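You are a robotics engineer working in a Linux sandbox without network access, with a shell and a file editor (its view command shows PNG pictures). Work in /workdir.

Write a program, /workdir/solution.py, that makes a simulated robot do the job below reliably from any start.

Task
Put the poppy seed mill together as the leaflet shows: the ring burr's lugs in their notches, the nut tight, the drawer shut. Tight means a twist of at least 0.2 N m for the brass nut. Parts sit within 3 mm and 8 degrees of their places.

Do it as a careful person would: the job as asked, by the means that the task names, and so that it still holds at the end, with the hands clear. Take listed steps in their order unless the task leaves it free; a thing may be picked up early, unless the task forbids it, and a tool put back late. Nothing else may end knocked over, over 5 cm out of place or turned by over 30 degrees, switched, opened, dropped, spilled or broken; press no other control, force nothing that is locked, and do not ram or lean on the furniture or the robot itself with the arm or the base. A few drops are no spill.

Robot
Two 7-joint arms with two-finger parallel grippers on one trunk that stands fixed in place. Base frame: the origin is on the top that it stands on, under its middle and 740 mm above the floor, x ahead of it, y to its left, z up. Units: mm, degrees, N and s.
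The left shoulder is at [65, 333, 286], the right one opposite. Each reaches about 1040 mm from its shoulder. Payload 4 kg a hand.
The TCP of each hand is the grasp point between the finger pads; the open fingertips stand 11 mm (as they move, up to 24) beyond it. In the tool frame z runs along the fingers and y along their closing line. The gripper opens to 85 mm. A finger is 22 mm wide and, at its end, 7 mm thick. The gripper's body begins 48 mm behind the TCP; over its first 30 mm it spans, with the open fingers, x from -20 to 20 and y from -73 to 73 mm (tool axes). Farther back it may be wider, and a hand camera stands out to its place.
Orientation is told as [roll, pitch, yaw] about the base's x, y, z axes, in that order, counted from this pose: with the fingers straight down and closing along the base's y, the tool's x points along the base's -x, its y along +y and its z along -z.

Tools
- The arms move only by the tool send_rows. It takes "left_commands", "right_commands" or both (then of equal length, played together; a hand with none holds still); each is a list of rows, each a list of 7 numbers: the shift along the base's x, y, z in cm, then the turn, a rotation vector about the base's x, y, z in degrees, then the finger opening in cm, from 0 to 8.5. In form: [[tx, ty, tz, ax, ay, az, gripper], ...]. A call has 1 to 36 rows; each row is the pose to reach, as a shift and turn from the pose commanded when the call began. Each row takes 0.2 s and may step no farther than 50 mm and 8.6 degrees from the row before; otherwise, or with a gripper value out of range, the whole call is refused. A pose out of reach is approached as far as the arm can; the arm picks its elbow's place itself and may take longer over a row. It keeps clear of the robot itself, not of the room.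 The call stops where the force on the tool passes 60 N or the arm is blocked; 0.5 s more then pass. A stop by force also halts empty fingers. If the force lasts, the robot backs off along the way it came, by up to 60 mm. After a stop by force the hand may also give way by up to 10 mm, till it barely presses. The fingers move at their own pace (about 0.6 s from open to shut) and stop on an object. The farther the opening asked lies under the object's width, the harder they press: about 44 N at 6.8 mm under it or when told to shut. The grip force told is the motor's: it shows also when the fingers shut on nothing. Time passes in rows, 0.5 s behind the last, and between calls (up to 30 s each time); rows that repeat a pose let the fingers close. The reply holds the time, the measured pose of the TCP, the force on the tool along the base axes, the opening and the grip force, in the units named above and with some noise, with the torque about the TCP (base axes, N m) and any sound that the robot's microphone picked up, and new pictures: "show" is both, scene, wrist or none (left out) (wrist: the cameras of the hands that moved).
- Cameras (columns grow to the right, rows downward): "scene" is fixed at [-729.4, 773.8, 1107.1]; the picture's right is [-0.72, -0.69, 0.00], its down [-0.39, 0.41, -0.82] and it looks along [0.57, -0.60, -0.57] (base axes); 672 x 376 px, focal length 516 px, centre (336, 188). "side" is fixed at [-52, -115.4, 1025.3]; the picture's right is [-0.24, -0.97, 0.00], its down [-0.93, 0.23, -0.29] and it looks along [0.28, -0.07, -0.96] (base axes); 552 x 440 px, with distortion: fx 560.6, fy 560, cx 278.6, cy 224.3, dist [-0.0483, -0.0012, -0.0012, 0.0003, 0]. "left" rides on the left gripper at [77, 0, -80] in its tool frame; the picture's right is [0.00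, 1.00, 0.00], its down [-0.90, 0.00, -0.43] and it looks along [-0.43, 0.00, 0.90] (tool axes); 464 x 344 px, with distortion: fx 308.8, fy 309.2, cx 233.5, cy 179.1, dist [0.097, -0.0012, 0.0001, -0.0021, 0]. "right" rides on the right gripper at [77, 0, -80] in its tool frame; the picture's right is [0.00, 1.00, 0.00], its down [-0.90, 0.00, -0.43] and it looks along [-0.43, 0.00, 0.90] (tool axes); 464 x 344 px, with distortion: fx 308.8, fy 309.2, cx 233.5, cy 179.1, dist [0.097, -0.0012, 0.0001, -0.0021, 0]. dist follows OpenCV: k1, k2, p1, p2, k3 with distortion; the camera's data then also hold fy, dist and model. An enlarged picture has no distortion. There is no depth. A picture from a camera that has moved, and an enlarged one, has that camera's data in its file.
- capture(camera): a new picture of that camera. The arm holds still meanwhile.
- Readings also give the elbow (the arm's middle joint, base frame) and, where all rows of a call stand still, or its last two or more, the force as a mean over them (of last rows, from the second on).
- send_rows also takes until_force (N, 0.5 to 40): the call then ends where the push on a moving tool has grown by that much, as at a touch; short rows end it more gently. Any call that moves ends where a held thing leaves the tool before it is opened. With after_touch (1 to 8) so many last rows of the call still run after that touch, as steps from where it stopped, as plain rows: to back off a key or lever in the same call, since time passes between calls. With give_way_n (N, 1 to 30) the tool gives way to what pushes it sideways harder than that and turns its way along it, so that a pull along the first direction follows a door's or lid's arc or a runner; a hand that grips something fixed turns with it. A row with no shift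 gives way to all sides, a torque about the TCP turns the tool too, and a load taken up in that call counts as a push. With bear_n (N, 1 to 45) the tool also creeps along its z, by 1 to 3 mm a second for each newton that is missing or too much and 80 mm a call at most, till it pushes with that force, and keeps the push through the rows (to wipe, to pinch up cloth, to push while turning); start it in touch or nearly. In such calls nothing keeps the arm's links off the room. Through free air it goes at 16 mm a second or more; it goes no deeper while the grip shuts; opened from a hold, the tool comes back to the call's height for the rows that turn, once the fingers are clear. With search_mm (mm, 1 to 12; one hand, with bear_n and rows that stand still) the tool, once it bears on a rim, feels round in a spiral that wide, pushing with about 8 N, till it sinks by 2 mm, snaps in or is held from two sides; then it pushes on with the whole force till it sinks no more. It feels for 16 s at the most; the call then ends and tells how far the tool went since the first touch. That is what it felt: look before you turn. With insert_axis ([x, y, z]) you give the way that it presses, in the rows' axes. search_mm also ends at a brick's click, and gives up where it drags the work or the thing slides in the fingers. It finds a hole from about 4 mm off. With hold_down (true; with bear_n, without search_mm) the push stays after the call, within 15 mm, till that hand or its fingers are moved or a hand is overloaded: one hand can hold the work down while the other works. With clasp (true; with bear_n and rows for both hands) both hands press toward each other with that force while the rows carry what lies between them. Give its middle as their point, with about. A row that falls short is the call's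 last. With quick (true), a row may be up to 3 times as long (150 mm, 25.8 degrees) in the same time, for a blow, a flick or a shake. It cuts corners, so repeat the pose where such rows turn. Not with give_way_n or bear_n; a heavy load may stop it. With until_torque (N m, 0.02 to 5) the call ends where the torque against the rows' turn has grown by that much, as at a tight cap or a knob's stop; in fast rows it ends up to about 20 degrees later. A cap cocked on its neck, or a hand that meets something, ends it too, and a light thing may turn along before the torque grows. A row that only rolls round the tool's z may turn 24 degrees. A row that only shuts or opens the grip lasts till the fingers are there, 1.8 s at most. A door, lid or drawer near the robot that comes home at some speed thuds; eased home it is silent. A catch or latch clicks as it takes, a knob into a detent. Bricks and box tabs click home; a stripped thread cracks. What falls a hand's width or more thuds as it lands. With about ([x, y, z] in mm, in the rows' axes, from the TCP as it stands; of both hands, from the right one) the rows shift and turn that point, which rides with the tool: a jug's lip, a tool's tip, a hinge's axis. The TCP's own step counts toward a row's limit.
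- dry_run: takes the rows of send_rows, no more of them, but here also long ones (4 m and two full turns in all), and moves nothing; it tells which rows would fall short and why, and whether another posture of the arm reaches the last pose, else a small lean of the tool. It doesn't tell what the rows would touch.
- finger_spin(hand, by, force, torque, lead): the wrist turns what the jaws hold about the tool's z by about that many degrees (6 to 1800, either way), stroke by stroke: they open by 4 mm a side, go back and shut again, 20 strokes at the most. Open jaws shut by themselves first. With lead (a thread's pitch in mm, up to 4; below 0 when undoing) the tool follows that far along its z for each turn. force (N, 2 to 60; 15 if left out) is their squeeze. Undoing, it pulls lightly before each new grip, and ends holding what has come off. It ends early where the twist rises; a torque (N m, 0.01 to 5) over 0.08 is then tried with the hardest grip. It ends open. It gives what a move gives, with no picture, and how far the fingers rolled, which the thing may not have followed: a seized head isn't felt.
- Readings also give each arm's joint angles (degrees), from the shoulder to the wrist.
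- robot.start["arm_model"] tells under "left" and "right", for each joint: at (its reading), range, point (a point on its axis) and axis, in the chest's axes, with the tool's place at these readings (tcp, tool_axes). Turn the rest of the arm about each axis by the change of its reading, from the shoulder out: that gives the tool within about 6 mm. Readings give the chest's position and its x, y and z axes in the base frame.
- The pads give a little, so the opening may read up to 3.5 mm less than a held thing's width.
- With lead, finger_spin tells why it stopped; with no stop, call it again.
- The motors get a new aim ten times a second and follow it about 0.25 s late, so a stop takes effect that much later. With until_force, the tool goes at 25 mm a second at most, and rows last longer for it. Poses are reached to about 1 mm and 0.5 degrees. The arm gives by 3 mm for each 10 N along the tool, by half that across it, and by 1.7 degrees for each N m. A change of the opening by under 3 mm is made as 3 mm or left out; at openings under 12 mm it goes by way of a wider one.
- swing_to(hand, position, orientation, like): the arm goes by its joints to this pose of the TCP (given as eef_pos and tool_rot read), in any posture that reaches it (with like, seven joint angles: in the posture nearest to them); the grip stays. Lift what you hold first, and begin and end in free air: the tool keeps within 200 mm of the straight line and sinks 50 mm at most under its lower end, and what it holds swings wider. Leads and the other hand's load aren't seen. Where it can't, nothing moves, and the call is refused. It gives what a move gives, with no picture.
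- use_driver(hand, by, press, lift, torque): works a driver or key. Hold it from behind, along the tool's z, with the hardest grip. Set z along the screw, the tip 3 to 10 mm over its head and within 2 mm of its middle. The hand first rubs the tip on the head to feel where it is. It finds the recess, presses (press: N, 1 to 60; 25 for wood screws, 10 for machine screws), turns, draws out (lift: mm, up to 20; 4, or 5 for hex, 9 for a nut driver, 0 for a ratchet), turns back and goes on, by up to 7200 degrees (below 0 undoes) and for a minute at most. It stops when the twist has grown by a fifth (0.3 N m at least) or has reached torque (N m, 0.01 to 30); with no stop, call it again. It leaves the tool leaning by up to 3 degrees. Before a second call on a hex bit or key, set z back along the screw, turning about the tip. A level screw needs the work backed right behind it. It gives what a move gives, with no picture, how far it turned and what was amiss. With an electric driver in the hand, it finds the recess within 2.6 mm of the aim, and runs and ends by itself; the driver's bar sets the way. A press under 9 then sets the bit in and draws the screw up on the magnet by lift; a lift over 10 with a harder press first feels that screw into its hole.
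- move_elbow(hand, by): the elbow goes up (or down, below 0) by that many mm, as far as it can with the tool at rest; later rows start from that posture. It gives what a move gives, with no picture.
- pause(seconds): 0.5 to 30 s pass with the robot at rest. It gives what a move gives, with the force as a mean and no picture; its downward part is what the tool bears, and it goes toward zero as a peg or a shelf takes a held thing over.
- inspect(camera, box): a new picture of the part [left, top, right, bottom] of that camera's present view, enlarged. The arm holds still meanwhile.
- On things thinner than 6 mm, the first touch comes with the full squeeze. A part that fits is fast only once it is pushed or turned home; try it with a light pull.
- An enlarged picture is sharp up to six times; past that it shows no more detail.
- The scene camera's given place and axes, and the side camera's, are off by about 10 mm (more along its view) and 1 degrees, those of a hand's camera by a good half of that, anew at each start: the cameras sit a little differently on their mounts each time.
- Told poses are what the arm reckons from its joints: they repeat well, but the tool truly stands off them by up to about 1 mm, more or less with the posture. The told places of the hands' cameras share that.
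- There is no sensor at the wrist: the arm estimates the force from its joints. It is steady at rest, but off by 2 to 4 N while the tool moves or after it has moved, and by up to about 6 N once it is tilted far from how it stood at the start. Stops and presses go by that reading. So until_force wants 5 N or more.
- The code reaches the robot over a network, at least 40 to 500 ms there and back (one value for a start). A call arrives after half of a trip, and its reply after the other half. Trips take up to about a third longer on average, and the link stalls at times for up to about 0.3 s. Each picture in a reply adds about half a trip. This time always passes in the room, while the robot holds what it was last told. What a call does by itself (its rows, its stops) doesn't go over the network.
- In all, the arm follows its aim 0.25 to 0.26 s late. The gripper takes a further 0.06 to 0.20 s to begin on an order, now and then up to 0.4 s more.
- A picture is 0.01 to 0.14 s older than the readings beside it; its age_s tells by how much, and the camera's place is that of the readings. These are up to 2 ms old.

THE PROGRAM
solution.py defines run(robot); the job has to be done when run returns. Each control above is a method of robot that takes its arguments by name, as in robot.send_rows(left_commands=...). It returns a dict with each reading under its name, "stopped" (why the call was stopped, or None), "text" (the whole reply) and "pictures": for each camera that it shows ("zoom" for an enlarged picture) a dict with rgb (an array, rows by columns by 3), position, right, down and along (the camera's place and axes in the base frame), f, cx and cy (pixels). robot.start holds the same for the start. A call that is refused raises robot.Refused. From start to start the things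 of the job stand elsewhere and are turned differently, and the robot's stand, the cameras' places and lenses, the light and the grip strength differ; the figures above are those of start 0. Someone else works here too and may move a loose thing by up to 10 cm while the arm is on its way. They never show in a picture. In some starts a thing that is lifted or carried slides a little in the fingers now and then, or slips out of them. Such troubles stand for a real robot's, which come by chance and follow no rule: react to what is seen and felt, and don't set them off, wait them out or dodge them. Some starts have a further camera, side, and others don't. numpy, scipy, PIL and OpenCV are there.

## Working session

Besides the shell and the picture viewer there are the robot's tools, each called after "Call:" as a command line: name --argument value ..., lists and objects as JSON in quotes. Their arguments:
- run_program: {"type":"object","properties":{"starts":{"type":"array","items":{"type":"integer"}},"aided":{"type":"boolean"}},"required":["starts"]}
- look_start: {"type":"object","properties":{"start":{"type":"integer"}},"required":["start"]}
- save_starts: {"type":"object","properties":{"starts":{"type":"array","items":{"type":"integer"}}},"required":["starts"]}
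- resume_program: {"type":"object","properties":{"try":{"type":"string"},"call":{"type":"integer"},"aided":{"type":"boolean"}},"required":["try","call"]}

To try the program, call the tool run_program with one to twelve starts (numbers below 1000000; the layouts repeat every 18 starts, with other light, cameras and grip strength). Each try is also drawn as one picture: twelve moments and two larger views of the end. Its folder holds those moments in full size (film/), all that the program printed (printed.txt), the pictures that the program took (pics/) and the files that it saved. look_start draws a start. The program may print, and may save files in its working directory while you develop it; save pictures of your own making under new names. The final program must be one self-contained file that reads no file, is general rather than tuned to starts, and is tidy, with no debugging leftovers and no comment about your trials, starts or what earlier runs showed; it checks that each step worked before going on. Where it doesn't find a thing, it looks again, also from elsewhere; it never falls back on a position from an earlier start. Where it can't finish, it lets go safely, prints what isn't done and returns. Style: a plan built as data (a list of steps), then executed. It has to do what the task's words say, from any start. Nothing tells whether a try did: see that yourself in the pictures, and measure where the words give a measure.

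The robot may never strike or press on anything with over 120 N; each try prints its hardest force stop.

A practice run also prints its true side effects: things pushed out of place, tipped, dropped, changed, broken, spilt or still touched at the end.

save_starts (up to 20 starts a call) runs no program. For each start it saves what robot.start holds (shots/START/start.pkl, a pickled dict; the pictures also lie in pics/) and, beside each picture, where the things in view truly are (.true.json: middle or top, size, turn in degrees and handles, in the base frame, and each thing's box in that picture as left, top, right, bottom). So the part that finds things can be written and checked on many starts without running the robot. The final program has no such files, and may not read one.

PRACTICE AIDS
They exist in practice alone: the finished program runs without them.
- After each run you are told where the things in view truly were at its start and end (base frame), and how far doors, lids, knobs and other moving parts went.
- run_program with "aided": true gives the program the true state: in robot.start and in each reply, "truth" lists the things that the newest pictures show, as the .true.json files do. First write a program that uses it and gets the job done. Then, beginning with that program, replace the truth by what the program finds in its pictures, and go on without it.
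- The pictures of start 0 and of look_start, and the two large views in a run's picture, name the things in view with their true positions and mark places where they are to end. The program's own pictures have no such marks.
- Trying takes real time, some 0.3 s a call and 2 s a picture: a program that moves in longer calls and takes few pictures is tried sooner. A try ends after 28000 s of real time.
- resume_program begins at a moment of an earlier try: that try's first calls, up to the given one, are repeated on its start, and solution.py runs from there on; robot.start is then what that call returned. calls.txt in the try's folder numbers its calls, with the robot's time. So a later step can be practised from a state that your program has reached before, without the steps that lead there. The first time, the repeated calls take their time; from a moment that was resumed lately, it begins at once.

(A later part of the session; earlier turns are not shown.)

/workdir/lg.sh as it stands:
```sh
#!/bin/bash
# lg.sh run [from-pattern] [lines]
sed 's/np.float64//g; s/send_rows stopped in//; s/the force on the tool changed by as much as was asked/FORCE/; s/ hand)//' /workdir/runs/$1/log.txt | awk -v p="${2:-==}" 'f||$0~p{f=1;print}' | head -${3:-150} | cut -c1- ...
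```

Call:
run_program --starts '[419,420,421,422,423,425,426,427,428,429,430,442]'

```text
start 419: the program ran to its end; ended at 1627 s after 647 calls; force stops 0; side effects: none; picture: runs/048_start419/film.png
truly, at the start (base frame, mm): thrust washer middle [361.0, -215.0, 4.0], turned 128.0 degrees; cone burr middle [282.0, -344.0, 13.0], turned 54.0 degrees; ring burr middle [175.0, -310.0, 17.0], turned -162.0 degrees; brass funnel middle [316.0, 83.0, 20.0], turned -90.0 degrees; crank middle [447.0, -303.0, 21.0], turned -138.0 degrees; seed drawer middle [161.0, -63.0, 19.0], turned -161.0 degrees; brass nut middle [495.0, -177.0, 7.0], turned 133.0 degrees; leaflet middle [630.0, -69.0, 133.0], turned -91.0 degrees; sugar snowman middle [410.0, 175.0, 24.0], turned -90.0 degrees; gingerbread tree middle [502.0, 265.0, 50.0], turned -90.0 degrees; gingerbread tree middle [460.0, 265.0, 50.0], turned -90.0 degrees; gingerbread man middle [418.0, 265.0, 44.0], turned -90.0 degrees
truly, at the end (base frame, mm): thrust washer middle [420.0, -145.0, 62.0], turned 130.0 degrees; cone burr middle [420.0, -145.0, 79.0], turned 119.0 degrees; ring burr middle [420.0, -145.0, 75.0], turned -90.0 degrees; brass funnel middle [419.0, -145.0, 102.0], turned -85.0 degrees; crank middle [419.0, -183.0, 148.0], turned -92.0 degrees; seed drawer middle [400.0, -145.0, 27.0], turned -90.0 degrees; brass nut middle [420.0, -145.0, 147.0], turned 65.0 degrees; iced cake board middle [370.0, 465.0, 11.0], turned -90.0 degrees
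#128 t314 put the cone burr on the shaft: the left arm was stopped: stopped in row 6 (left hand): the held thing left the tool; the commanded pose is now the measured one
#153 t381 put the cone burr on the shaft: the fingers shut on something else than the cone burr
#180 t458 put the cone burr on the shaft: the left arm was stopped: stopped in row 4 (left hand): the held thing left the tool; the commanded pose is now the measured one
#203 t525 put the cone burr on the shaft: the cone burr is gone from its place
#228 t605 put the cone burr on the shaft: the cone burr stood elsewhere
#235 t630 put the cone burr on the shaft: the cone burr stood elsewhere
#354 t859 set the funnel on the ring burr: the brass funnel has slid in the fingers
#584 t1456 put the drawer in its opening: the left arm was stopped: stopped in row 6 (left hand): the held thing left the tool; the commanded pose is now the measured one
#644 t1607 The mill is put together.

start 420: the program ran to its end; ended at 1233 s after 433 calls; force stops 0; side effects: none; picture: runs/048_start420/film.png
truly, at the start (base frame, mm): thrust washer middle [235.0, -524.0, 4.0], turned 7.0 degrees; cone burr middle [356.0, -434.0, 13.0], turned 16.0 degrees; ring burr middle [316.0, -535.0, 17.0], turned -11.0 degrees; brass funnel middle [333.0, -172.0, 20.0], turned 63.0 degrees; crank middle [245.0, -311.0, 21.0], turned -62.0 degrees; seed drawer middle [178.0, -443.0, 19.0], turned -90.0 degrees; brass nut middle [351.0, -325.0, 7.0], turned -136.0 degrees; sugar snowman middle [410.0, -25.0, 24.0], turned -90.0 degrees; gingerbread tree middle [460.0, 65.0, 50.0], turned -90.0 degrees; gingerbread man middle [418.0, 65.0, 44.0], turned -90.0 degrees; gingerbread tree middle [502.0, 65.0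, 50.0], turned -90.0 degrees; gingerbread fence middle [376.0, 65.0, 29.0], turned -90.0 degrees; biscuit rack middle [418.0, 65.0, 10.0], turned -90.0 degrees; gingerbread fence middle [334.0, 65.0, 29.0], turned -90.0 degrees; leaflet middle [602.0, -304.0, 133.0], turned -93.0 degrees; green gumdrop middle [275.0, -24.0, 9.0], turned -90.0 degrees
truly, at the end (base frame, mm): thrust washer middle [420.0, -344.0, 62.0], turned 32.0 degrees; cone burr middle [420.0, -345.0, 79.0], turned 17.0 degrees; ring burr middle [420.0, -345.0, 75.0], turned 89.0 degrees; brass funnel middle [420.0, -345.0, 102.0], turned 49.0 degrees; crank middle [419.0, -383.0, 148.0], turned -91.0 degrees; seed drawer middle [400.0, -345.0, 27.0], turned -90.0 degrees; brass nut middle [420.0, -345.0, 147.0], turned -159.0 degrees; gingerbread roof middle [265.0, 472.0, 10.0], turned -90.0 degrees; biscuit rack middle [435.0, 505.0, 10.0], turned -90.0 degrees
#236 t655 put the nut on the thread: the left arm was stopped: stopped in row 6 (left hand): the held thing left the tool; the commanded pose is now the measured one
#430 t1215 The mill is put together.

start 421: the program ran to its end; ended at 1017 s after 396 calls; force stops 0; side effects: none; picture: runs/048_start421/film.png
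truly, at the start (base frame, mm): thrust washer middle [223.0, -205.0, 4.0], turned -66.0 degrees; cone burr middle [311.0, -215.0, 13.0], turned -96.0 degrees; ring burr middle [401.0, -306.0, 17.0], turned -49.0 degrees; brass funnel middle [392.0, 66.0, 20.0], turned -69.0 degrees; crank middle [227.0, -286.0, 21.0], turned -109.0 degrees; seed drawer middle [207.0, -33.0, 19.0], turned 138.0 degrees; brass nut middle [142.0, -211.0, 7.0], turned -143.0 degrees; leaflet middle [625.0, -125.0, 133.0], turned -91.0 degrees; sugar snowman middle [410.0, 175.0, 24.0], turned -90.0 degrees; green gumdrop middle [275.0, 176.0, 9.0], turned -90.0 degrees; gingerbread tree middle [460.0, 265.0, 50.0], turned -90.0 degrees; gingerbread man middle [418.0, 265.0, 44.0], turned -90.0 degrees; gingerbread tree middle [502.0, 265.0, 50.0], turned -90.0 degrees
truly, at the end (base frame, mm): thrust washer middle [420.0, -145.0, 62.0], turned -45.0 degrees; cone burr middle [420.0, -145.0, 79.0], turned -84.0 degrees; ring burr middle [419.0, -145.0, 75.0], turned -90.0 degrees; brass funnel middle [420.0, -145.0, 102.0], turned -85.0 degrees; crank middle [419.0, -183.0, 148.0], turned -92.0 degrees; seed drawer middle [400.0, -145.0, 27.0], turned -90.0 degrees; brass nut middle [420.0, -145.0, 147.0], turned -136.0 degrees; gingerbread roof middle [265.0, 672.0, 10.0], turned -90.0 degrees; iced cake board middle [370.0, 465.0, 11.0], turned -90.0 degrees; biscuit rack middle [435.0, 705.0, 10.0], turned -90.0 degrees
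#393 t996 The mill is put together.

start 422: the program ran to its end; ended at 1394 s after 502 calls; force stops 0; side effects: none; picture: runs/048_start422/film.png
truly, at the start (base frame, mm): thrust washer middle [423.0, -304.0, 4.0], turned 169.0 degrees; cone burr middle [307.0, -256.0, 13.0], turned -136.0 degrees; ring burr middle [164.0, -297.0, 17.0], turned -171.0 degrees; brass funnel middle [399.0, 13.0, 20.0], turned -178.0 degrees; crank middle [317.0, -83.0, 21.0], turned -95.0 degrees; seed drawer middle [184.0, -181.0, 19.0], turned 76.0 degrees; brass nut middle [313.0, -321.0, 7.0], turned 169.0 degrees; leaflet middle [637.0, -129.0, 133.0], turned -89.0 degrees; sugar snowman middle [410.0, 175.0, 24.0], turned -90.0 degrees
truly, at the end (base frame, mm): thrust washer middle [420.0, -145.0, 62.0], turned 157.0 degrees; cone burr middle [420.0, -145.0, 79.0], turned -117.0 degrees; ring burr middle [419.0, -145.0, 75.0], turned -90.0 degrees; brass funnel middle [420.0, -146.0, 102.0], turned -177.0 degrees; crank middle [420.0, -183.0, 148.0], turned -91.0 degrees; seed drawer middle [400.0, -146.0, 27.0], turned -90.0 degrees; brass nut middle [420.0, -145.0, 147.0], turned 159.0 degrees; iced cake board middle [370.0, 465.0, 11.0], turned -90.0 degrees
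#98 t288 put the cone burr on the shaft: the cone burr slipped out of the fingers
#157 t423 set the ring burr's lugs in their notches: the fingers shut on something else than the ring burr
#185 t508 set the ring burr's lugs in their notches: the ring burr slipped out of the fingers
#440 t1214 put the drawer in its opening: the left arm was stopped: stopped in row 14 (left hand): the held thing left the tool; the commanded pose is now the measured one
#499 t1375 The mill is put together.

start 423: the program ran to its end; ended at 1686 s after 607 calls; force stops 0; side effects: none; picture: runs/048_start423/film.png
truly, at the start (base frame, mm): thrust washer middle [228.0, -336.0, 4.0], turned 50.0 degrees; cone burr middle [165.0, -296.0, 13.0], turned -102.0 degrees; ring burr middle [420.0, -304.0, 17.0], turned -83.0 degrees; brass funnel middle [454.0, 19.0, 20.0], turned 6.0 degrees; crank middle [319.0, -260.0, 21.0], turned 40.0 degrees; seed drawer middle [292.0, -89.0, 19.0], turned 113.0 degrees; brass nut middle [144.0, -117.0, 7.0], turned 31.0 degrees; leaflet middle [637.0, -163.0, 133.0], turned -89.0 degrees; sugar snowman middle [410.0, 175.0, 24.0], turned -90.0 degrees; gingerbread tree middle [502.0, 265.0, 50.0], turned -90.0 degrees; gingerbread tree middle [460.0, 265.0, 50.0], turned -90.0 degrees; gingerbread man middle [418.0, 265.0, 44.0], turned -90.0 degrees
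truly, at the end (base frame, mm): thrust washer middle [420.0, -145.0, 62.0], turned 66.0 degrees; cone burr middle [420.0, -145.0, 79.0], turned -69.0 degrees; ring burr middle [420.0, -146.0, 75.0], turned 90.0 degrees; brass funnel middle [420.0, -146.0, 102.0], turned -86.0 degrees; crank middle [420.0, -183.0, 148.0], turned -91.0 degrees; seed drawer middle [400.0, -145.0, 27.0], turned -90.0 degrees; brass nut middle [420.0, -145.0, 147.0], turned 35.0 degrees; iced cake board middle [370.0, 465.0, 11.0], turned -90.0 degrees
#125 t298 set the ring burr's lugs in their notches: the left arm was stopped: stopped in row 8 (left hand): the held thing left the tool; the commanded pose is now the measured one
#232 t548 put the crank on the shaft's hexagon: the left arm was stopped: stopped in row 17 (left hand): the held thing left the tool; the commanded pose is now the measured one
#318 t906 put the crank on the shaft's hexagon: the crank slipped out of the fingers
#344 t993 put the crank on the shaft's hexagon: the crank slipped out of the fingers
#373 t1073 put the crank on the shaft's hexagon: the left arm was stopped: stopped in row 4 (left hand): the held thing left the tool; the commanded pose is now the measured one
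#604 t1666 The mill is put together.

start 425: the program ran to its end; ended at 1086 s after 432 calls; force stops 0; side effects: none; picture: runs/048_start425/film.png
truly, at the start (base frame, mm): thrust washer middle [124.0, -605.0, 4.0], turned -170.0 degrees; cone burr middle [343.0, -355.0, 13.0], turned -73.0 degrees; ring burr middle [258.0, -641.0, 17.0], turned 60.0 degrees; brass funnel middle [417.0, -244.0, 20.0], turned -140.0 degrees; crank middle [229.0, -534.0, 21.0], turned 149.0 degrees; seed drawer middle [199.0, -291.0, 19.0], turned 143.0 degrees; brass nut middle [295.0, -424.0, 7.0], turned -19.0 degrees; gingerbread tree middle [460.0, -35.0, 50.0], turned -90.0 degrees; gingerbread man middle [418.0, -35.0, 44.0], turned -90.0 degrees; gingerbread tree middle [502.0, -35.0, 50.0], turned -90.0 degrees; gingerbread fence middle [376.0, -35.0, 29.0], turned -90.0 degrees; sugar snowman middle [410.0, -125.0, 24.0], turned -90.0 degrees; biscuit rack middle [418.0, -35.0, 10.0], turned -90.0 degrees; gingerbread fence middle [334.0, -35.0, 29.0], turned -90.0 degrees; yellow gumdrop middle [275.0, -72.0, 9.0], turned -90.0 degrees; green gumdrop middle [275.0, -124.0, 9.0], turned -90.0 degrees
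truly, at the end (base frame, mm): thrust washer middle [420.0, -445.0, 62.0], turned -115.0 degrees; cone burr middle [420.0, -445.0, 79.0], turned -80.0 degrees; ring burr middle [419.0, -445.0, 75.0], turned 89.0 degrees; brass funnel middle [419.0, -445.0, 102.0], turned -155.0 degrees; crank middle [419.0, -483.0, 148.0], turned -92.0 degrees; seed drawer middle [400.0, -445.0, 27.0], turned -90.0 degrees; brass nut middle [420.0, -445.0, 147.0], turned -38.0 degrees; biscuit rack middle [435.0, 405.0, 10.0], turned -90.0 degrees
#430 t1075 The mill is put together.

start 426: the program ran to its end; ended at 1088 s after 409 calls; force stops 0; side effects: none; picture: runs/048_start426/film.png
truly, at the start (base frame, mm): thrust washer middle [351.0, -209.0, 4.0], turned 50.0 degrees; cone burr middle [267.0, -76.0, 13.0], turned -180.0 degrees; ring burr middle [452.0, -317.0, 17.0], turned 16.0 degrees; brass funnel middle [428.0, -22.0, 20.0], turned 37.0 degrees; crank middle [272.0, -215.0, 21.0], turned 148.0 degrees; seed drawer middle [193.0, 81.0, 19.0], turned -22.0 degrees; brass nut middle [319.0, -36.0, 7.0], turned -94.0 degrees; leaflet middle [626.0, -136.0, 133.0], turned -87.0 degrees; sugar snowman middle [410.0, 175.0, 24.0], turned -90.0 degrees
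truly, at the end (base frame, mm): thrust washer middle [420.0, -145.0, 62.0], turned 75.0 degrees; cone burr middle [420.0, -144.0, 79.0], turned -165.0 degrees; ring burr middle [419.0, -145.0, 75.0], turned -89.0 degrees; brass funnel middle [420.0, -144.0, 102.0], turned -7.0 degrees; crank middle [420.0, -183.0, 148.0], turned -91.0 degrees; seed drawer middle [400.0, -145.0, 27.0], turned -90.0 degrees; brass nut middle [420.0, -145.0, 147.0], turned -117.0 degrees; gingerbread wall middle [414.0, 705.0, 40.0], turned -90.0 degrees; gingerbread roof middle [265.0, 672.0, 10.0], turned -90.0 degrees; iced cake board middle [370.0, 465.0, 11.0], turned -90.0 degrees; biscuit rack middle [435.0, 705.0, 10.0], turned -90.0 degrees
#406 t1069 The mill is put together.

start 427: the program ran to its end; ended at 1058 s after 429 calls; force stops 0; side effects: mill nut on the floor; picture: runs/048_start427/film.png
truly, at the start (base frame, mm): thrust washer middle [461.0, -154.0, 4.0], turned -20.0 degrees; cone burr middle [480.0, -469.0, 13.0], turned -49.0 degrees; ring burr middle [343.0, -359.0, 17.0], turned 33.0 degrees; brass funnel middle [449.0, -58.0, 20.0], turned 72.0 degrees; crank middle [139.0, -213.0, 21.0], turned -78.0 degrees; seed drawer middle [322.0, -209.0, 19.0], turned 170.0 degrees; brass nut middle [485.0, -380.0, 7.0], turned 153.0 degrees; sugar snowman middle [410.0, 75.0, 24.0], turned -90.0 degrees; gingerbread tree middle [460.0, 165.0, 50.0], turned -90.0 degrees; gingerbread tree middle [502.0, 165.0, 50.0], turned -90.0 degrees; gingerbread man middle [418.0, 165.0, 44.0], turned -90.0 degrees; leaflet middle [634.0, -233.0, 133.0], turned -91.0 degrees; gingerbread fence middle [376.0, 165.0, 29.0], turned -90.0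 degrees; biscuit rack middle [418.0, 165.0, 10.0], turned -90.0 degrees; gingerbread fence middle [334.0, 165.0, 29.0], turned -90.0 degrees; green gumdrop middle [275.0, 76.0, 9.0], turned -90.0 degrees
truly, at the end (base frame, mm): thrust washer middle [420.0, -246.0, 62.0], turned -162.0 degrees; cone burr middle [420.0, -245.0, 79.0], turned -15.0 degrees; ring burr middle [420.0, -245.0, 75.0], turned 89.0 degrees; brass funnel middle [420.0, -246.0, 102.0], turned 71.0 degrees; crank middle [420.0, -285.0, 145.0], turned -90.0 degrees; seed drawer middle [322.0, -209.0, 19.0], turned 170.0 degrees; brass nut middle [338.0, -59.0, -733.0], turned -100.0 degrees; iced cake board middle [370.0, 365.0, 11.0], turned -90.0 degrees
#61 t213 put the thrust washer on the shaft: the left arm was stopped: stopped in row 13 (left hand): the held thing left the tool; the commanded pose is now the measured one
#218 t493 set the ring burr's lugs in their notches: the ring burr does not go in
#250 t571 set the ring burr's lugs in their notches: the ring burr has slid in the fingers
#385 t894 put the nut on the thread: the right arm was stopped: stopped in row 7 (right hand): the held thing left the tool; the commanded pose is now the measured one
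#426 t1017 put the nut on the thread: there is no room to stand the brass nut up
#428 t1051 Not done: put the nut on the thread; screw the nut tight; put the drawer in its opening; push the drawer shut.

start 428: the program ran to its end; ended at 1156 s after 427 calls; force stops 0; side effects: none; picture: runs/048_start428/film.png
truly, at the start (base frame, mm): thrust washer middle [316.0, -19.0, 4.0], turned -18.0 degrees; cone burr middle [483.0, -340.0, 13.0], turned -96.0 degrees; ring burr middle [206.0, -324.0, 17.0], turned 73.0 degrees; brass funnel middle [435.0, 30.0, 20.0], turned -17.0 degrees; crank middle [311.0, -223.0, 21.0], turned 1.0 degrees; seed drawer middle [203.0, -85.0, 19.0], turned -173.0 degrees; brass nut middle [317.0, -121.0, 7.0], turned -146.0 degrees; leaflet middle [638.0, -193.0, 133.0], turned -90.0 degrees; sugar snowman middle [410.0, 125.0, 24.0], turned -90.0 degrees; gingerbread tree middle [460.0, 215.0, 50.0], turned -90.0 degrees; gingerbread man middle [418.0, 215.0, 44.0], turned -90.0 degrees; gingerbread tree middle [502.0, 215.0, 50.0], turned -90.0 degrees; green gumdrop middle [275.0, 126.0, 9.0], turned -90.0 degrees; gingerbread fence middle [376.0, 215.0, 29.0], turned -90.0 degrees; biscuit rack middle [418.0, 215.0, 10.0], turned -90.0 degrees; gingerbread fence middle [334.0, 215.0, 29.0], turned -90.0 degrees
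truly, at the end (base frame, mm): thrust washer middle [420.0, -195.0, 62.0], turned -22.0 degrees; cone burr middle [420.0, -195.0, 79.0], turned -91.0 degrees; ring burr middle [420.0, -195.0, 75.0], turned 91.0 degrees; brass funnel middle [420.0, -196.0, 102.0], turned -32.0 degrees; crank middle [419.0, -233.0, 148.0], turned -91.0 degrees; seed drawer middle [400.0, -194.0, 27.0], turned -90.0 degrees; brass nut middle [420.0, -195.0, 147.0], turned -166.0 degrees; iced cake board middle [370.0, 415.0, 11.0], turned -90.0 degrees
#138 t362 set the ring burr's lugs in their notches: the left arm was stopped: stopped in row 9 (left hand): the held thing left the tool; the commanded pose is now the measured one
#424 t1137 The mill is put together.

start 429: the program ran to its end; ended at 1762 s after 569 calls; force stops 0; side effects: none; picture: runs/048_start429/film.png
truly, at the start (base frame, mm): thrust washer middle [461.0, -27.0, 4.0], turned 102.0 degrees; cone burr middle [232.0, -347.0, 13.0], turned 164.0 degrees; ring burr middle [451.0, -310.0, 17.0], turned 118.0 degrees; brass funnel middle [342.0, 77.0, 20.0], turned -76.0 degrees; crank middle [240.0, -253.0, 21.0], turned 26.0 degrees; seed drawer middle [179.0, -70.0, 19.0], turned -153.0 degrees; brass nut middle [371.0, -262.0, 7.0], turned -131.0 degrees; leaflet middle [610.0, -180.0, 133.0], turned -88.0 degrees; sugar snowman middle [410.0, 175.0, 24.0], turned -90.0 degrees; gingerbread tree middle [502.0, 265.0, 50.0], turned -90.0 degrees; gingerbread tree middle [460.0, 265.0, 50.0], turned -90.0 degrees; gingerbread man middle [418.0, 265.0, 44.0], turned -90.0 degrees; biscuit rack middle [418.0, 265.0, 10.0], turned -90.0 degrees
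truly, at the end (base frame, mm): thrust washer middle [420.0, -145.0, 62.0], turned 75.0 degrees; cone burr middle [420.0, -144.0, 79.0], turned -166.0 degrees; ring burr middle [420.0, -145.0, 75.0], turned 89.0 degrees; brass funnel middle [420.0, -145.0, 102.0], turned -106.0 degrees; crank middle [419.0, -183.0, 149.0], turned -92.0 degrees; seed drawer middle [400.0, -145.0, 27.0], turned -90.0 degrees; brass nut middle [420.0, -145.0, 147.0], turned -136.0 degrees; iced cake board middle [370.0, 465.0, 11.0], turned -90.0 degrees
#140 t365 set the ring burr's lugs in their notches: the ring burr slipped out of the fingers
#236 t623 put the crank on the shaft's hexagon: the left arm was stopped: stopped in row 15 (left hand): the held thing left the tool; the commanded pose is now the measured one
#264 t718 put the crank on the shaft's hexagon: the left arm was stopped: stopped in row 9 (left hand): the held thing left the tool; the commanded pose is now the measured one
#344 t1068 put the crank on the shaft's hexagon: the left arm was stopped: stopped in row 4 (left hand): the held thing left the tool; the commanded pose is now the measured one
#566 t1741 The mill is put together.

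start 430: the program ran to its end; ended at 1159 s after 412 calls; force stops 0; side effects: none; picture: runs/048_start430/film.png
truly, at the start (base frame, mm): thrust washer middle [346.0, -80.0, 4.0], turned 53.0 degrees; cone burr middle [218.0, -165.0, 13.0], turned 4.0 degrees; ring burr middle [225.0, -320.0, 17.0], turned 31.0 degrees; brass funnel middle [368.0, 17.0, 20.0], turned 9.0 degrees; crank middle [303.0, -133.0, 21.0], turned -169.0 degrees; seed drawer middle [181.0, 23.0, 19.0], turned 12.0 degrees; brass nut middle [380.0, -312.0, 7.0], turned 144.0 degrees; leaflet middle [612.0, -162.0, 133.0], turned -89.0 degrees; sugar snowman middle [410.0, 175.0, 24.0], turned -90.0 degrees
truly, at the end (base frame, mm): thrust washer middle [420.0, -145.0, 62.0], turned 81.0 degrees; cone burr middle [420.0, -145.0, 79.0], turned 21.0 degrees; ring burr middle [420.0, -145.0, 75.0], turned 91.0 degrees; brass funnel middle [420.0, -145.0, 102.0], turned 10.0 degrees; crank middle [420.0, -183.0, 148.0], turned -91.0 degrees; seed drawer middle [400.0, -145.0, 27.0], turned -90.0 degrees; brass nut middle [420.0, -145.0, 147.0], turned 135.0 degrees; iced cake board middle [370.0, 465.0, 11.0], turned -90.0 degrees
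#85 t272 put the cone burr on the shaft: the crank stood elsewhere
#409 t1140 The mill is put together.

start 442: the program ran to its end; ended at 1319 s after 471 calls; force stops 0; side effects: none; picture: runs/048_start442/film.png
truly, at the start (base frame, mm): thrust washer middle [111.0, -220.0, 4.0], turned 47.0 degrees; cone burr middle [359.0, -339.0, 13.0], turned -41.0 degrees; ring burr middle [311.0, -218.0, 17.0], turned -131.0 degrees; brass funnel middle [172.0, 61.0, 20.0], turned -100.0 degrees; crank middle [328.0, -92.0, 21.0], turned 108.0 degrees; seed drawer middle [302.0, 65.0, 19.0], turned -10.0 degrees; brass nut middle [159.0, -280.0, 7.0], turned -29.0 degrees; leaflet middle [615.0, -122.0, 133.0], turned -83.0 degrees; sugar snowman middle [410.0, 175.0, 24.0], turned -90.0 degrees
truly, at the end (base frame, mm): thrust washer middle [420.0, -145.0, 62.0], turned 100.0 degrees; cone burr middle [420.0, -145.0, 79.0], turned -23.0 degrees; ring burr middle [420.0, -145.0, 75.0], turned -88.0 degrees; brass funnel middle [420.0, -146.0, 102.0], turned -69.0 degrees; crank middle [419.0, -183.0, 148.0], turned -92.0 degrees; seed drawer middle [400.0, -145.0, 27.0], turned -90.0 degrees; brass nut middle [420.0, -145.0, 147.0], turned -23.0 degrees; iced cake board middle [370.0, 465.0, 11.0], turned -90.0 degrees
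#381 t1086 put the drawer in its opening: the left arm was stopped: stopped in row 12 (left hand): the held thing left the tool; the commanded pose is now the measured one
#408 t1155 put the drawer in its opening: the seed drawer has slid in the fingers
#468 t1300 The mill is put together.
```

```bash
cd /workdir; ./lg.sh 048_start427 "put the nut on" 60 | grep -v "None$"; echo; ./lg.sh 048_start423 "put the crank on" 200 | grep -E "!!|take|set down|slide|stopped|left the" | head -50
```

```text
== #369 t854 put the nut on the thread cpu 212
take #369 t854 brass nut right cost 0.5 lean 0
  detect 089_r brass nut ([484.7, -379.7, 0.0, 0.0], 0.97)
  detect 090_r brass nut ([484.6, -379.5, 0.0, 0.0], 0.94)
  push 091_r brass nut [0.3, -0.8, 0.0] 0.92
  slide 092_r brass nut [0.4, -0.2, 0.0, 0.0, -0.0, 0.0] 0.93 w 26.5
  taken #384 t891 w 26.5 21.0 in hand [-0.8, -0.5, 0.6, -0.0, 0.0, 0.2]
    #385 send_rows heard: thud | stopped in row 7 (right: the held thing left the tool; the commanded pose is now the measured one
!! #385 t894 put the nut on the thread: the right arm was stopped: stopped in row 7 (right: the held thing left the tool; the commanded pose is now the measured one
    #386 send_rows heard: thud, thud
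    #387 send_rows heard: thud
  mill 093_r [0.2, 0.1, 0.1, 0.0, 0.0, -0.1]
  along 093_r brass nut [0.6, 0.2, 139.5, -0.2, 1.6, -0.1] 0.12
  detect 095_r brass nut ([655.5, -272.7, -0.0, 0.0], 0.37)
  tipped 095_r brass nut ([662.1, -272.2, 13.3, 177.2, 90.0, 0.0], 0.6)
  tipped 096_r brass nut ([432.6, -313.8, 13.3, 20.7, 90.0, 0.0], 0.39)
  detect 098_r brass nut ([223.0, 125.7, -0.0, 0.0], 0.41)
  detect 099_r brass nut ([652.7, -253.6, -0.0, 0.0], 0.31)
  tipped 099_r brass nut ([659.1, -255.0, 13.3, 180.0, 90.0, 0.0], 0.57)
  tipped 100_r brass nut ([659.6, -331.8, 13.3, -178.8, 90.0, 0.0], 0.5)
!! #426 t1017 put the nut on the thread: there is no room to stand the brass nut up
!! #428 t1051 Not done: put the nut on the thread; screw the nut tight; put the drawer in its opening; push the drawer shut.
end #429 t1058 cpu 393

take #216 t490 crank left cost 1.2 lean 0
  slide 055_l crank [-0.4, 0.3, 0.0, -0.0, -0.0, -0.1] 0.84 w 11.9
  taken #231 t544 w 11.9 42.4 in hand [0.4, 0.2, -0.7, 0.1, -0.2, 0.3]
    #232  row 17 (left: the held thing left the tool; the commanded pose is now the measured one
!! #232 t548 put the crank on the shaft's hexagon: the left arm was stopped: stopped in row 17 (left: the held thing left the tool; the commanded pose is now the measured
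take #281 t791 crank left cost 1.4 lean 90
  slide 069_l crank [0.7, 0.8, 0.0, 0.0, 0.0, -0.6] 0.67 w 8.0
  taken #293 t842 w 8.0 43.0 in hand [-0.6, -0.7, -1.2, -0.1, -0.6, -0.1]
set down #297 t851 1
take #305 t862 crank left cost 0.4 lean 42
    #318  row 6 (left: the held thing left the tool; the commanded pose is now the measured one
!! #318 t906 put the crank on the shaft's hexagon: the crank slipped out of the fingers
take #331 t953 crank left cost 0.7 lean 0
    #344  row 6 (left: the held thing left the tool; the commanded pose is now the measured one
!! #344 t993 put the crank on the shaft's hexagon: the crank slipped out of the fingers
    #345  row 1 (left: the held thing left the tool; the commanded pose is now the measured one
take #358 t1034 crank left cost 1.0 lean 0
  slide 086_l crank [-0.2, -0.1, 0.0, 0.1, -0.0, 0.4] 0.67 w 11.9
  taken #372 t1071 w 11.9 43.0 in hand [-1.5, 0.2, 0.3, 0.1, 0.0, -0.5]
    #373  row 4 (left: the held thing left the tool; the commanded pose is now the measured one
!! #373 t1073 put the crank on the shaft's hexagon: the left arm was stopped: stopped in row 4 (left: the held thing left the tool; the commanded pose is now the measured
take #386 t1110 crank left cost 0.7 lean 0
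  slide 093_l crank [-0.0, -0.1, 0.0, 0.0, 0.0, -0.0] 0.85 w 11.9
  taken #400 t1153 w 11.9 42.5 in hand [0.2, -0.4, -0.8, -0.2, 0.4, 0.4]
  slide 094_l crank [0.9, 0.5, 0.0, 0.0, -0.0, 0.2] 0.86 w 11.9
  slide 095_l crank [1.1, 0.8, 0.0, 0.0, -0.0, 0.1] 0.85 w 11.9
take #420 t1182 brass nut left cost 0.6 lean 0
  slide 101_l brass nut [0.3, -0.3, -0.0, 0.0, -0.0, 0.0] 0.96 w 27.3
  taken #432 t1203 w 27.3 42.5 in hand [-0.1, -0.4, 0.5, 0.0, -0.0, -0.0]
  slide 102_l brass nut [0.5, 0.6, 0.0, 0.0, 0.0, -0.0] 0.94 w 27.3
  slide 103_l brass nut [0.3, -0.0, 0.0, 0.0, -0.0, 0.0] 0.9 w 27.3
  slide 105_l brass nut [0.1, 0.3, -0.0, 0.0, 0.0, -0.0] 0.91 w 26.9
    #545 finger_spin fingers rolled: 2.0 | strokes: 2 | stopped: the twist at the wrist rose to the torque asked for
    #552 finger_spin fingers rolled: 17.0 | strokes: 2 | stopped: the twist at the wrist rose to the torque asked for
take #556 t1549 seed drawer left cost 2.3 lean 12
  slide 112_l seed drawer [-0.2, -0.2, 0.0, -0.0, -0.0, -0.0] 0.77 w 58.1
  taken #569 t1572 w 58.1 42.2 in hand [0.5, 0.0, 0.5, 0.3, -0.2, -0.2]
  slide 113_l seed drawer [-0.2, 0.5, 0.0, 0.0, 0.0, -0.0] 0.88 w 58.1
  slide 114_l seed drawer [-0.8, 0.5, 0.0, 0.0, -0.0, 0.0] 0.91 w 58.1
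!! #604 t1666 The mill is put together.
```

```bash
cd /workdir && for r in runs/0{30,31,34,41,44,48}_*; do if ! grep -q "put together" $r/printed.txt; then echo "== $r"; cut -c1-130 $r/printed.txt | sed 's/the . *arm was stopped: stopped in//' | tail -4; fi; done; cat runs/0{30,31,34,41,44,48}_*/printed.txt | grep -E "left the tool|slipped" | sed 's/^#[0-9]* t[0-9]* //; s/:.*//' | sort | uniq -c
```

```text
== runs/030_start365
#467 t944 put the nut on the thread: there is no room to grasp the brass nut
#493 t1003 put the nut on the thread: there is no room to grasp the brass nut
#519 t1063 put the nut on the thread: there is no room to grasp the brass nut
#521 t1070 Not done: put the nut on the thread; screw the nut tight; put the drawer in its opening; push the drawer shut.
== runs/031_start375
#172 t353 set the ring burr's lugs in their notches: the ring burr slipped out of the fingers
#319 t628 put the nut on the thread: the left arm was stopped: stopped in row 8 (left hand): the held thing left the tool; the com
#426 t788 put the nut on the thread: the brass nut is not in sight
#428 t792 Not done: put the nut on the thread; screw the nut tight; put the drawer in its opening; push the drawer shut.
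== runs/034_start385
#659 t1126 put the thrust washer on the shaft: the crank stood elsewhere
#666 t1153 put the thrust washer on the shaft: the thrust washer is gone from its place
#777 t1323 put the thrust washer on the shaft: the thrust washer is not in sight
#779 t1326 Not done: put the thrust washer on the shaft; put the cone burr on the shaft; set the ring burr's lugs in their notches
== runs/034_start391
#104 t261 put the cone burr on the shaft: the right arm was stopped: stopped (right hand): the held thing left the tool; the comma
#206 t403 put the cone burr on the shaft: the cone burr is not in sight
#208 t406 Not done: put the cone burr on the shaft; set the ring burr's lugs in their notches; set the funnel on the ring burr; pu
== runs/034_start393
#474 t917 put the thrust washer on the shaft: the thrust washer has slid in the fingers
#504 t977 put the thrust washer on the shaft: the thrust washer has slid in the fingers
#615 t1143 put the thrust washer on the shaft: the thrust washer is not in sight
#617 t1147 Not done: put the thrust washer on the shaft; put the cone burr on the shaft; set the ring burr's lugs in their notches
== runs/041_start399
#97 t258 put the cone burr on the shaft: the right arm was stopped: stopped in row 12 (right hand): the held thing left the tool; 
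#199 t513 put the cone burr on the shaft: there is no room to stand the cone burr up
#201 t546 Not done: put the cone burr on the shaft; set the ring burr's lugs in their notches; set the funnel on the ring burr; pu
== runs/041_start407
#98 t255 put the cone burr on the shaft: the cone burr has slid in the fingers
#251 t519 put the nut on the thread: the brass nut slipped out of the fingers
#261 t542 put the nut on the thread: there is no room to stand the brass nut up
#263 t574 Not done: put the nut on the thread; screw the nut tight; put the drawer in its opening; push the drawer shut.
== runs/044_start418
#677 t2017 put the crank on the shaft's hexagon: the crank is gone from its place
#784 t2466 put the crank on the shaft's hexagon: there is no room to grasp the crank
#841 t2784 put the crank on the shaft's hexagon: the crank is gone from its place
#843 t2800 Not done: put the crank on the shaft's hexagon; put the nut on the thread; screw the nut tight; put the drawer in its o
== runs/048_start427
#250 t571 set the ring burr's lugs in their notches: the ring burr has slid in the fingers
#385 t894 put the nut on the thread: the right arm was stopped: stopped in row 7 (right hand): the held thing left the tool; the c
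#426 t1017 put the nut on the thread: there is no room to stand the brass nut up
#428 t1051 Not done: put the nut on the thread; screw the nut tight; put the drawer in its opening; push the drawer shut.
      6 put the cone burr on the shaft
     15 put the crank on the shaft's hexagon
      8 put the drawer in its opening
      5 put the nut on the thread
      6 put the thrust washer on the shaft
      2 set the funnel on the ring burr
     11 set the ring burr's lugs in their notches
```

View /workdir/runs/048_start427/film.png

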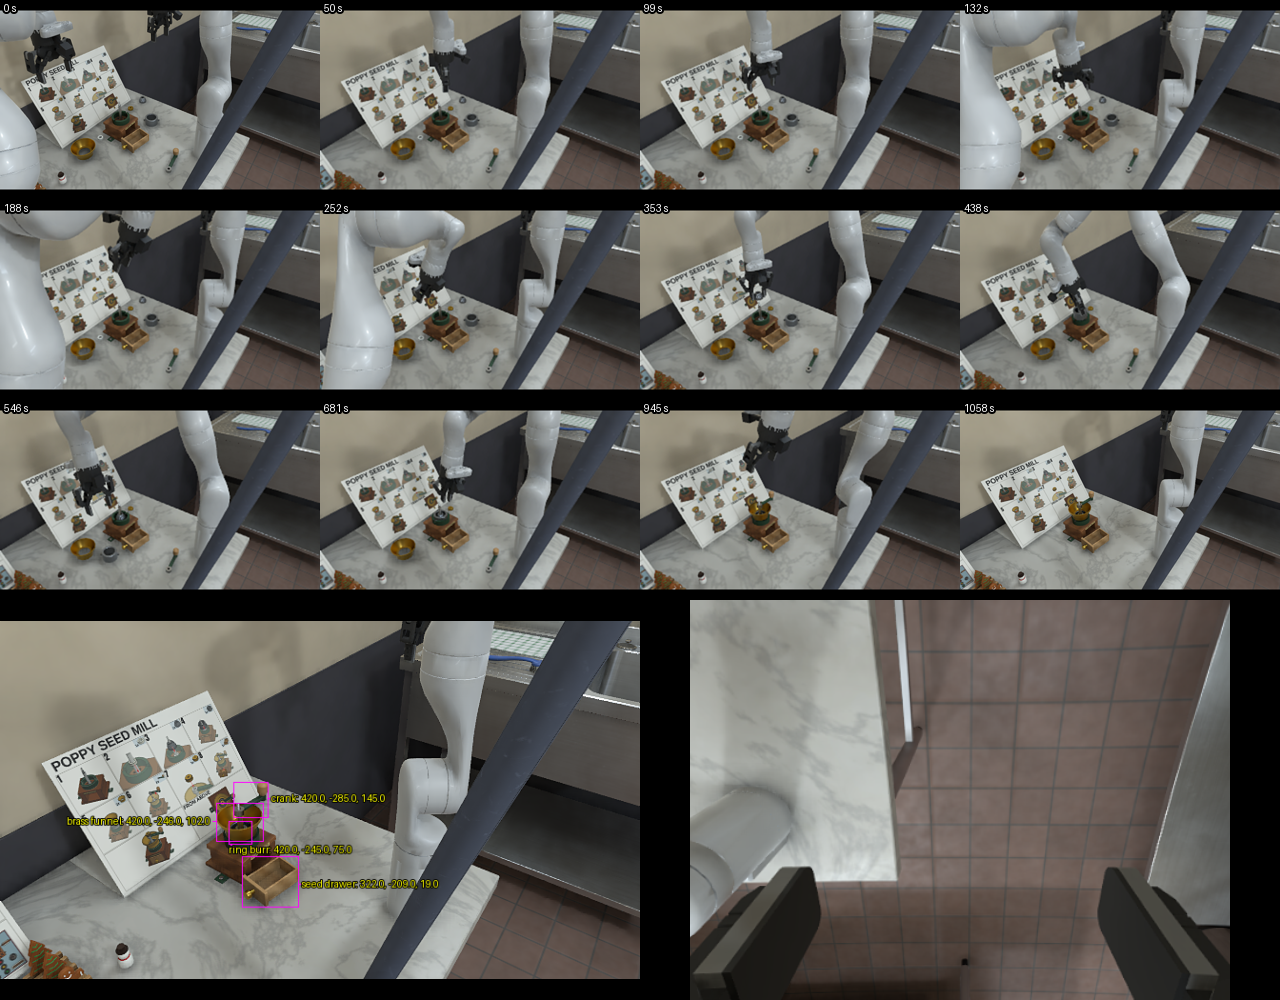

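```bash
cd /workdir && ./lg.sh 048_start427 "set the ring" 75 | grep -v "None$" | grep -vE "mill 0|FORCE" | cut -c1-140 | head -52; echo; ./lg.sh 048_start419 "#128" 60 | grep -v "None$" | cut -c1-140| head -42; echo;  ./lg.sh 048_start422 "set the ring" 22 | grep -v "None$" | cut -c1-140
```

```text
== #143 t378 set the ring burr's lugs in their notches cpu 106
take #143 t378 ring burr right cost 1.0 lean 12
  detect 034_r seed drawer ([328.0, -178.5, -0.0, -100.0], 0.69)
  detect 034_r ring burr ([343.2, -357.9, 0.0, 32.8], 0.86)
  detect 035_r ring burr ([343.3, -358.3, 0.0, 33.6], 0.88)
  push 036_r ring burr [0.1, 0.6, -1.8] 0.75
  slide 037_r ring burr [0.6, -0.7, -0.0, -0.0, -0.0, -0.0] 0.75 w 56.9
  taken #157 t416 w 56.9 20.0 in hand [1.2, 0.6, 0.2, -0.1, -0.1, -1.8]
  slide 038_r ring burr [0.3, 0.0, 0.0, -0.0, -0.0, -0.1] 0.72 w 56.9
  feel #160 t422 left [0.1, 0.9, 0.2] part [-0.3, -0.8, 163.8, 0.2, -0.1, 90.0] F [-0.3, -0.2, -2.3]
  feel #164 t429 left [0.2, -0.1, -0.1] part [-0.4, 0.2, 84.1, 0.2, -0.1, 90.0] F [-0.7, -0.2, -2.7]
  slide 039_r ring burr [0.7, -0.0, 0.0, -0.0, 0.0, 0.0] 0.7 w 56.9
  feel #170 t436 left [-0.3, 0.4, -3.3] part [-0.0, -0.1, 67.3, 0.1, -0.2, 89.8] F [-1.0, -1.4, 3.4]
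  feel #171 t438 left [0.2, -0.5, 2.5] part [-0.3, 0.5, 81.5, -0.1, 0.2, 90.3] F [-0.1, -1.1, -3.3]
  slide 041_r ring burr [0.5, -0.4, 0.0, -0.0, 0.0, 0.1] 0.67 w 56.9
  feel #177 t445 left [0.5, -0.2, -3.3] part [-1.1, 0.4, 67.3, 0.1, -0.2, 90.3] F [0.5, -0.5, -1.9]
  feel #178 t447 left [-0.2, -0.2, -0.1] part [-0.2, 1.1, 84.1, -0.2, 0.2, 91.9] F [-1.2, -0.6, -3.2]
  slide 043_r ring burr [0.5, -0.2, -0.0, 0.0, 0.0, -0.1] 0.68 w 56.9
  feel #183 t453 left [0.3, -0.0, -3.3] part [-0.5, 0.8, 67.5, -0.0, 0.2, 91.5] F [-1.1, 0.9, -1.7]
  feel #184 t455 left [0.2, 0.4, 0.3] part [-0.5, -1.2, 83.9, 0.0, -0.2, 88.8] F [0.6, 1.3, -3.9]
  slide 045_r ring burr [0.7, -0.4, 0.0, -0.0, -0.0, -0.1] 0.67 w 56.9
  feel #190 t461 left [0.5, -1.0, -15.6] part [-0.7, -0.2, 79.7, -0.0, 0.1, 88.4] F [0.2, 0.2, -1.2]
  feel #191 t462 left [-0.5, 0.5, -0.2] part [-0.7, -0.6, 84.3, 0.0, -0.1, 90.4] F [1.1, 0.2, -3.1]
  slide 047_r ring burr [0.1, -0.0, 1.0, 0.0, -4.0, 0.0] 0.61 w 56.3
  feel #197 t469 left [0.4, 2.2, -12.9] part [-1.5, -1.9, 76.9, -0.2, -0.0, 89.8] F [1.0, -1.7, -2.1]
  feel #198 t470 left [-0.4, -2.0, 0.5] part [1.0, 2.4, 83.5, 0.2, -0.1, 90.4] F [-0.6, -0.9, -1.7]
  slide 049_r ring burr [0.6, -0.2, 0.0, 0.1, -0.0, 0.1] 0.63 w 56.3
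  feel #204 t476 left [-0.3, -0.2, -16.6] part [1.1, 0.0, 80.4, -0.0, 0.0, 90.3] F [0.1, -0.3, -2.2]
  feel #205 t477 left [-0.8, -0.7, -0.2] part [0.6, 2.6, 84.0, -0.0, 0.0, 87.5] F [1.4, -0.6, -2.5]
  slide 051_r ring burr [0.2, -0.3, -0.0, 0.1, -0.0, 0.0] 0.58 w 56.3
  feel #210 t483 left [-0.3, 0.6, -15.3] part [-0.1, 1.4, 79.2, 0.1, 0.1, 87.5] F [-0.9, -0.1, -1.3]
  feel #211 t484 left [-0.2, -0.7, -0.5] part [-0.2, -1.3, 84.4, 0.0, -0.0, 92.5] F [-0.9, 1.0, -2.9]
  slide 053_r ring burr [0.4, -0.2, -0.0, -0.0, 3.6, 0.2] 0.63 w 56.3
  feel #217 t490 left [-0.2, -0.0, -15.7] part [-0.1, -1.4, 79.8, 0.1, -0.3, 92.9] F [-1.0, 0.5, -2.0]
!! #218 t493 set the ring burr's lugs in their notches: the ring burr does not go in
  feel #220 t500 left [0.6, 0.5, -3.9] part [-65.8, 144.1, -0.1, 0.3, 0.1, 30.3] F [0.5, 0.2, -1.9]
set down #222 t503 48
  along 055_r ring burr [0.5, 0.1, 59.6, 0.1, -0.1, -92.0] 0.07
  detect 056_r ring burr ([353.2, -100.9, 0.0, 36.0], 0.87)
take #234 t533 ring burr right cost 0.8 lean 12
  detect 057_r seed drawer ([326.9, -178.9, -0.0, -99.3], 0.7)
  detect 057_r ring burr ([353.9, -100.3, 0.0, 36.4], 0.81)
  detect 058_r ring burr ([353.8, -100.8, 0.0, 36.8], 0.84)
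  push 059_r ring burr [-0.1, -0.1, 0.7] 0.76
  slide 060_r ring burr [-0.0, 0.0, -0.0, 0.1, 0.0, -0.0] 0.81 w 57.6
  taken #248 t567 w 57.6 21.1 in hand [-0.4, 0.6, -0.2, 0.4, 0.0, 1.1]
  slide 061_r ring burr [1.0, -0.0, 4.9, -0.1, -0.7, 0.2] 0.59 w 57.6
!! #250 t571 set the ring burr's lugs in their notches: the ring burr has slid in the fingers
  feel #252 t578 left [-0.2, -0.5, -7.8] part [-64.8, 144.9, 3.8, -0.2, 0.0, 29.8] F [0.4, 0.7, -1.4]
set down #254 t581 48
  along 062_r ring burr [0.3, 0.2, 59.5, -0.4, 0.1, -92.1] 0.07
  detect 063_r ring burr ([355.0, -99.6, 0.0, 27.0], 0.87)

    #128  row 6 (left: the held thing left the tool; the commanded pose is now the measured one
!! #128 t314 put the cone burr on the shaft: the left arm was stopped: stopped in row 6 (left: the held thing left the tool; the commanded p
  mill 032_l [-0.1, 0.2, 0.0, 0.0, 0.0, -0.0]
  along 032_l cone burr [-0.1, 0.3, 78.7, 0.5, 0.4, -0.0] 0.08
  detect 033_l cone burr ([305.5, -304.6, -0.0, 0.0], 0.95)
  tipped 033_l cone burr ([305.3, -310.6, 21.2, -180.0, 64.2, -106.5], 0.51)
take #140 t335 cone burr left cost 0.6 lean 12
  detect 034_l cone burr ([305.6, -304.7, -0.0, 0.0], 0.84)
  detect 035_l cone burr ([305.4, -304.6, 0.0, 0.0], 0.87)
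!! #153 t381 put the cone burr on the shaft: the fingers shut on something else than the cone burr
  mill 036_l [0.0, -0.1, 0.1, 0.0, 0.0, -0.0]
  along 036_l cone burr [-0.2, -0.2, 78.7, 0.5, 1.2, -0.0] 0.08
  detect 037_l cone burr ([355.3, -361.4, 0.0, 0.0], 0.9)
  tipped 037_l cone burr ([346.4, -351.6, 21.2, 180.0, 64.2, 144.1], 0.52)
take #165 t409 cone burr left cost 2.8 lean 25
  detect 038_l cone burr ([354.7, -361.6, -0.0, 0.0], 0.97)
  detect 039_l cone burr ([354.7, -361.7, -0.0, 0.0], 0.97)
  push 040_l cone burr [0.5, 0.7, 0.0] 0.82
  slide 041_l cone burr [0.1, 0.2, -0.0, 0.0, -0.0, 0.0] 0.86 w 38.3
  taken #179 t457 w 38.3 27.9 in hand [0.9, 0.4, -0.2, 0.0, -0.2, -0.3]
    #180  row 4 (left: the held thing left the tool; the commanded pose is now the measured one
!! #180 t458 put the cone burr on the shaft: the left arm was stopped: stopped in row 4 (left: the held thing left the tool; the commanded p
  mill 042_l [-0.1, -0.0, 0.1, 0.0, 0.0, 0.0]
  along 042_l cone burr [-0.7, 0.0, 78.7, 0.6, 0.6, 0.0] 0.08
  tipped 043_l cone burr ([387.9, -346.1, 21.2, -180.0, 64.2, -163.7], 0.7)
  tipped 044_l cone burr ([387.9, -345.7, 21.2, -180.0, 64.2, -162.7], 0.73)
take #198 t497 cone burr left cost 2.1 lean 102
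  push 046_l cone burr [-0.1, -0.5, -0.2] 0.6
!! #203 t525 put the cone burr on the shaft: the cone burr is gone from its place
  mill 047_l [-0.1, -0.2, 0.0, 0.0, 0.0, -0.0]
  along 047_l cone burr [-0.1, -0.4, 77.3, -0.2, 0.1, -0.0] 0.06
  tipped 048_l cone burr ([387.6, -346.3, 21.2, -180.0, 64.2, -163.7], 0.67)
  tipped 049_l cone burr ([388.3, -346.0, 21.2, -180.0, 64.2, -162.6], 0.71)
take #221 t566 cone burr right cost 3.2 lean 82
  detect 050_r crank ([480.6, -273.0, 0.0, -129.9], 0.75)
  tipped 051_r cone burr ([416.1, -325.0, 21.2, 180.0, 64.2, 151.1], 0.55)
  push 051_r cone burr [0.2, 0.5, 0.7] 0.44
!! #228 t605 put the cone burr on the shaft: the cone burr stood elsewhere
take #230 t618 cone burr right cost 4.5 lean 82
  detect 052_r crank ([479.9, -272.7, -0.0, -131.8], 0.81)
  tipped 053_r cone burr ([387.4, -345.2, 21.2, -180.0, 64.2, -161.5], 0.74)
!! #235 t630 put the cone burr on the shaft: the cone burr stood elsewhere

== #144 t394 set the ring burr's lugs in their notches cpu 121
take #144 t394 ring burr left cost 1.2 lean 12
  detect 034_l seed drawer ([212.6, -186.7, -0.0, 166.2], 0.68)
  detect 034_l ring burr ([163.2, -296.6, -0.0, 9.2], 0.79)
  detect 035_l ring burr ([163.1, -296.3, 0.0, 8.7], 0.82)
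!! #157 t423 set the ring burr's lugs in their notches: the fingers shut on something else than the ring burr
  mill 036_l [-0.2, 0.1, -0.2, 0.0, 0.0, -0.0]
  along 036_l ring burr [-0.1, 0.0, 56.9, 0.5, -0.2, 90.0] 0.11
  detect 037_l ring burr ([154.0, -377.8, -0.0, 12.0], 0.87)
take #169 t444 ring burr left cost 7.6 lean 25
  detect 038_l ring burr ([154.6, -378.6, -0.0, 12.9], 0.8)
  detect 039_l ring burr ([154.8, -378.7, 0.0, 13.2], 0.79)
  push 040_l ring burr [0.1, 0.1, -0.3] 0.69
    #183  row 6 (left: the held thing left the tool; the commanded pose is now the measured one
  slide 041_l ring burr [-0.1, 0.1, -0.0, -0.0, 0.0, 0.1] 0.03 w 21.6
    #185  row 6 (left: FORCE
!! #185 t508 set the ring burr's lugs in their notches: the ring burr slipped out of the fingers
  mill 042_l [-0.1, -0.1, -0.0, 0.0, 0.0, 0.0]
  along 042_l ring burr [-0.0, 0.1, 57.2, -0.3, 0.3, 90.0] 0.1
```

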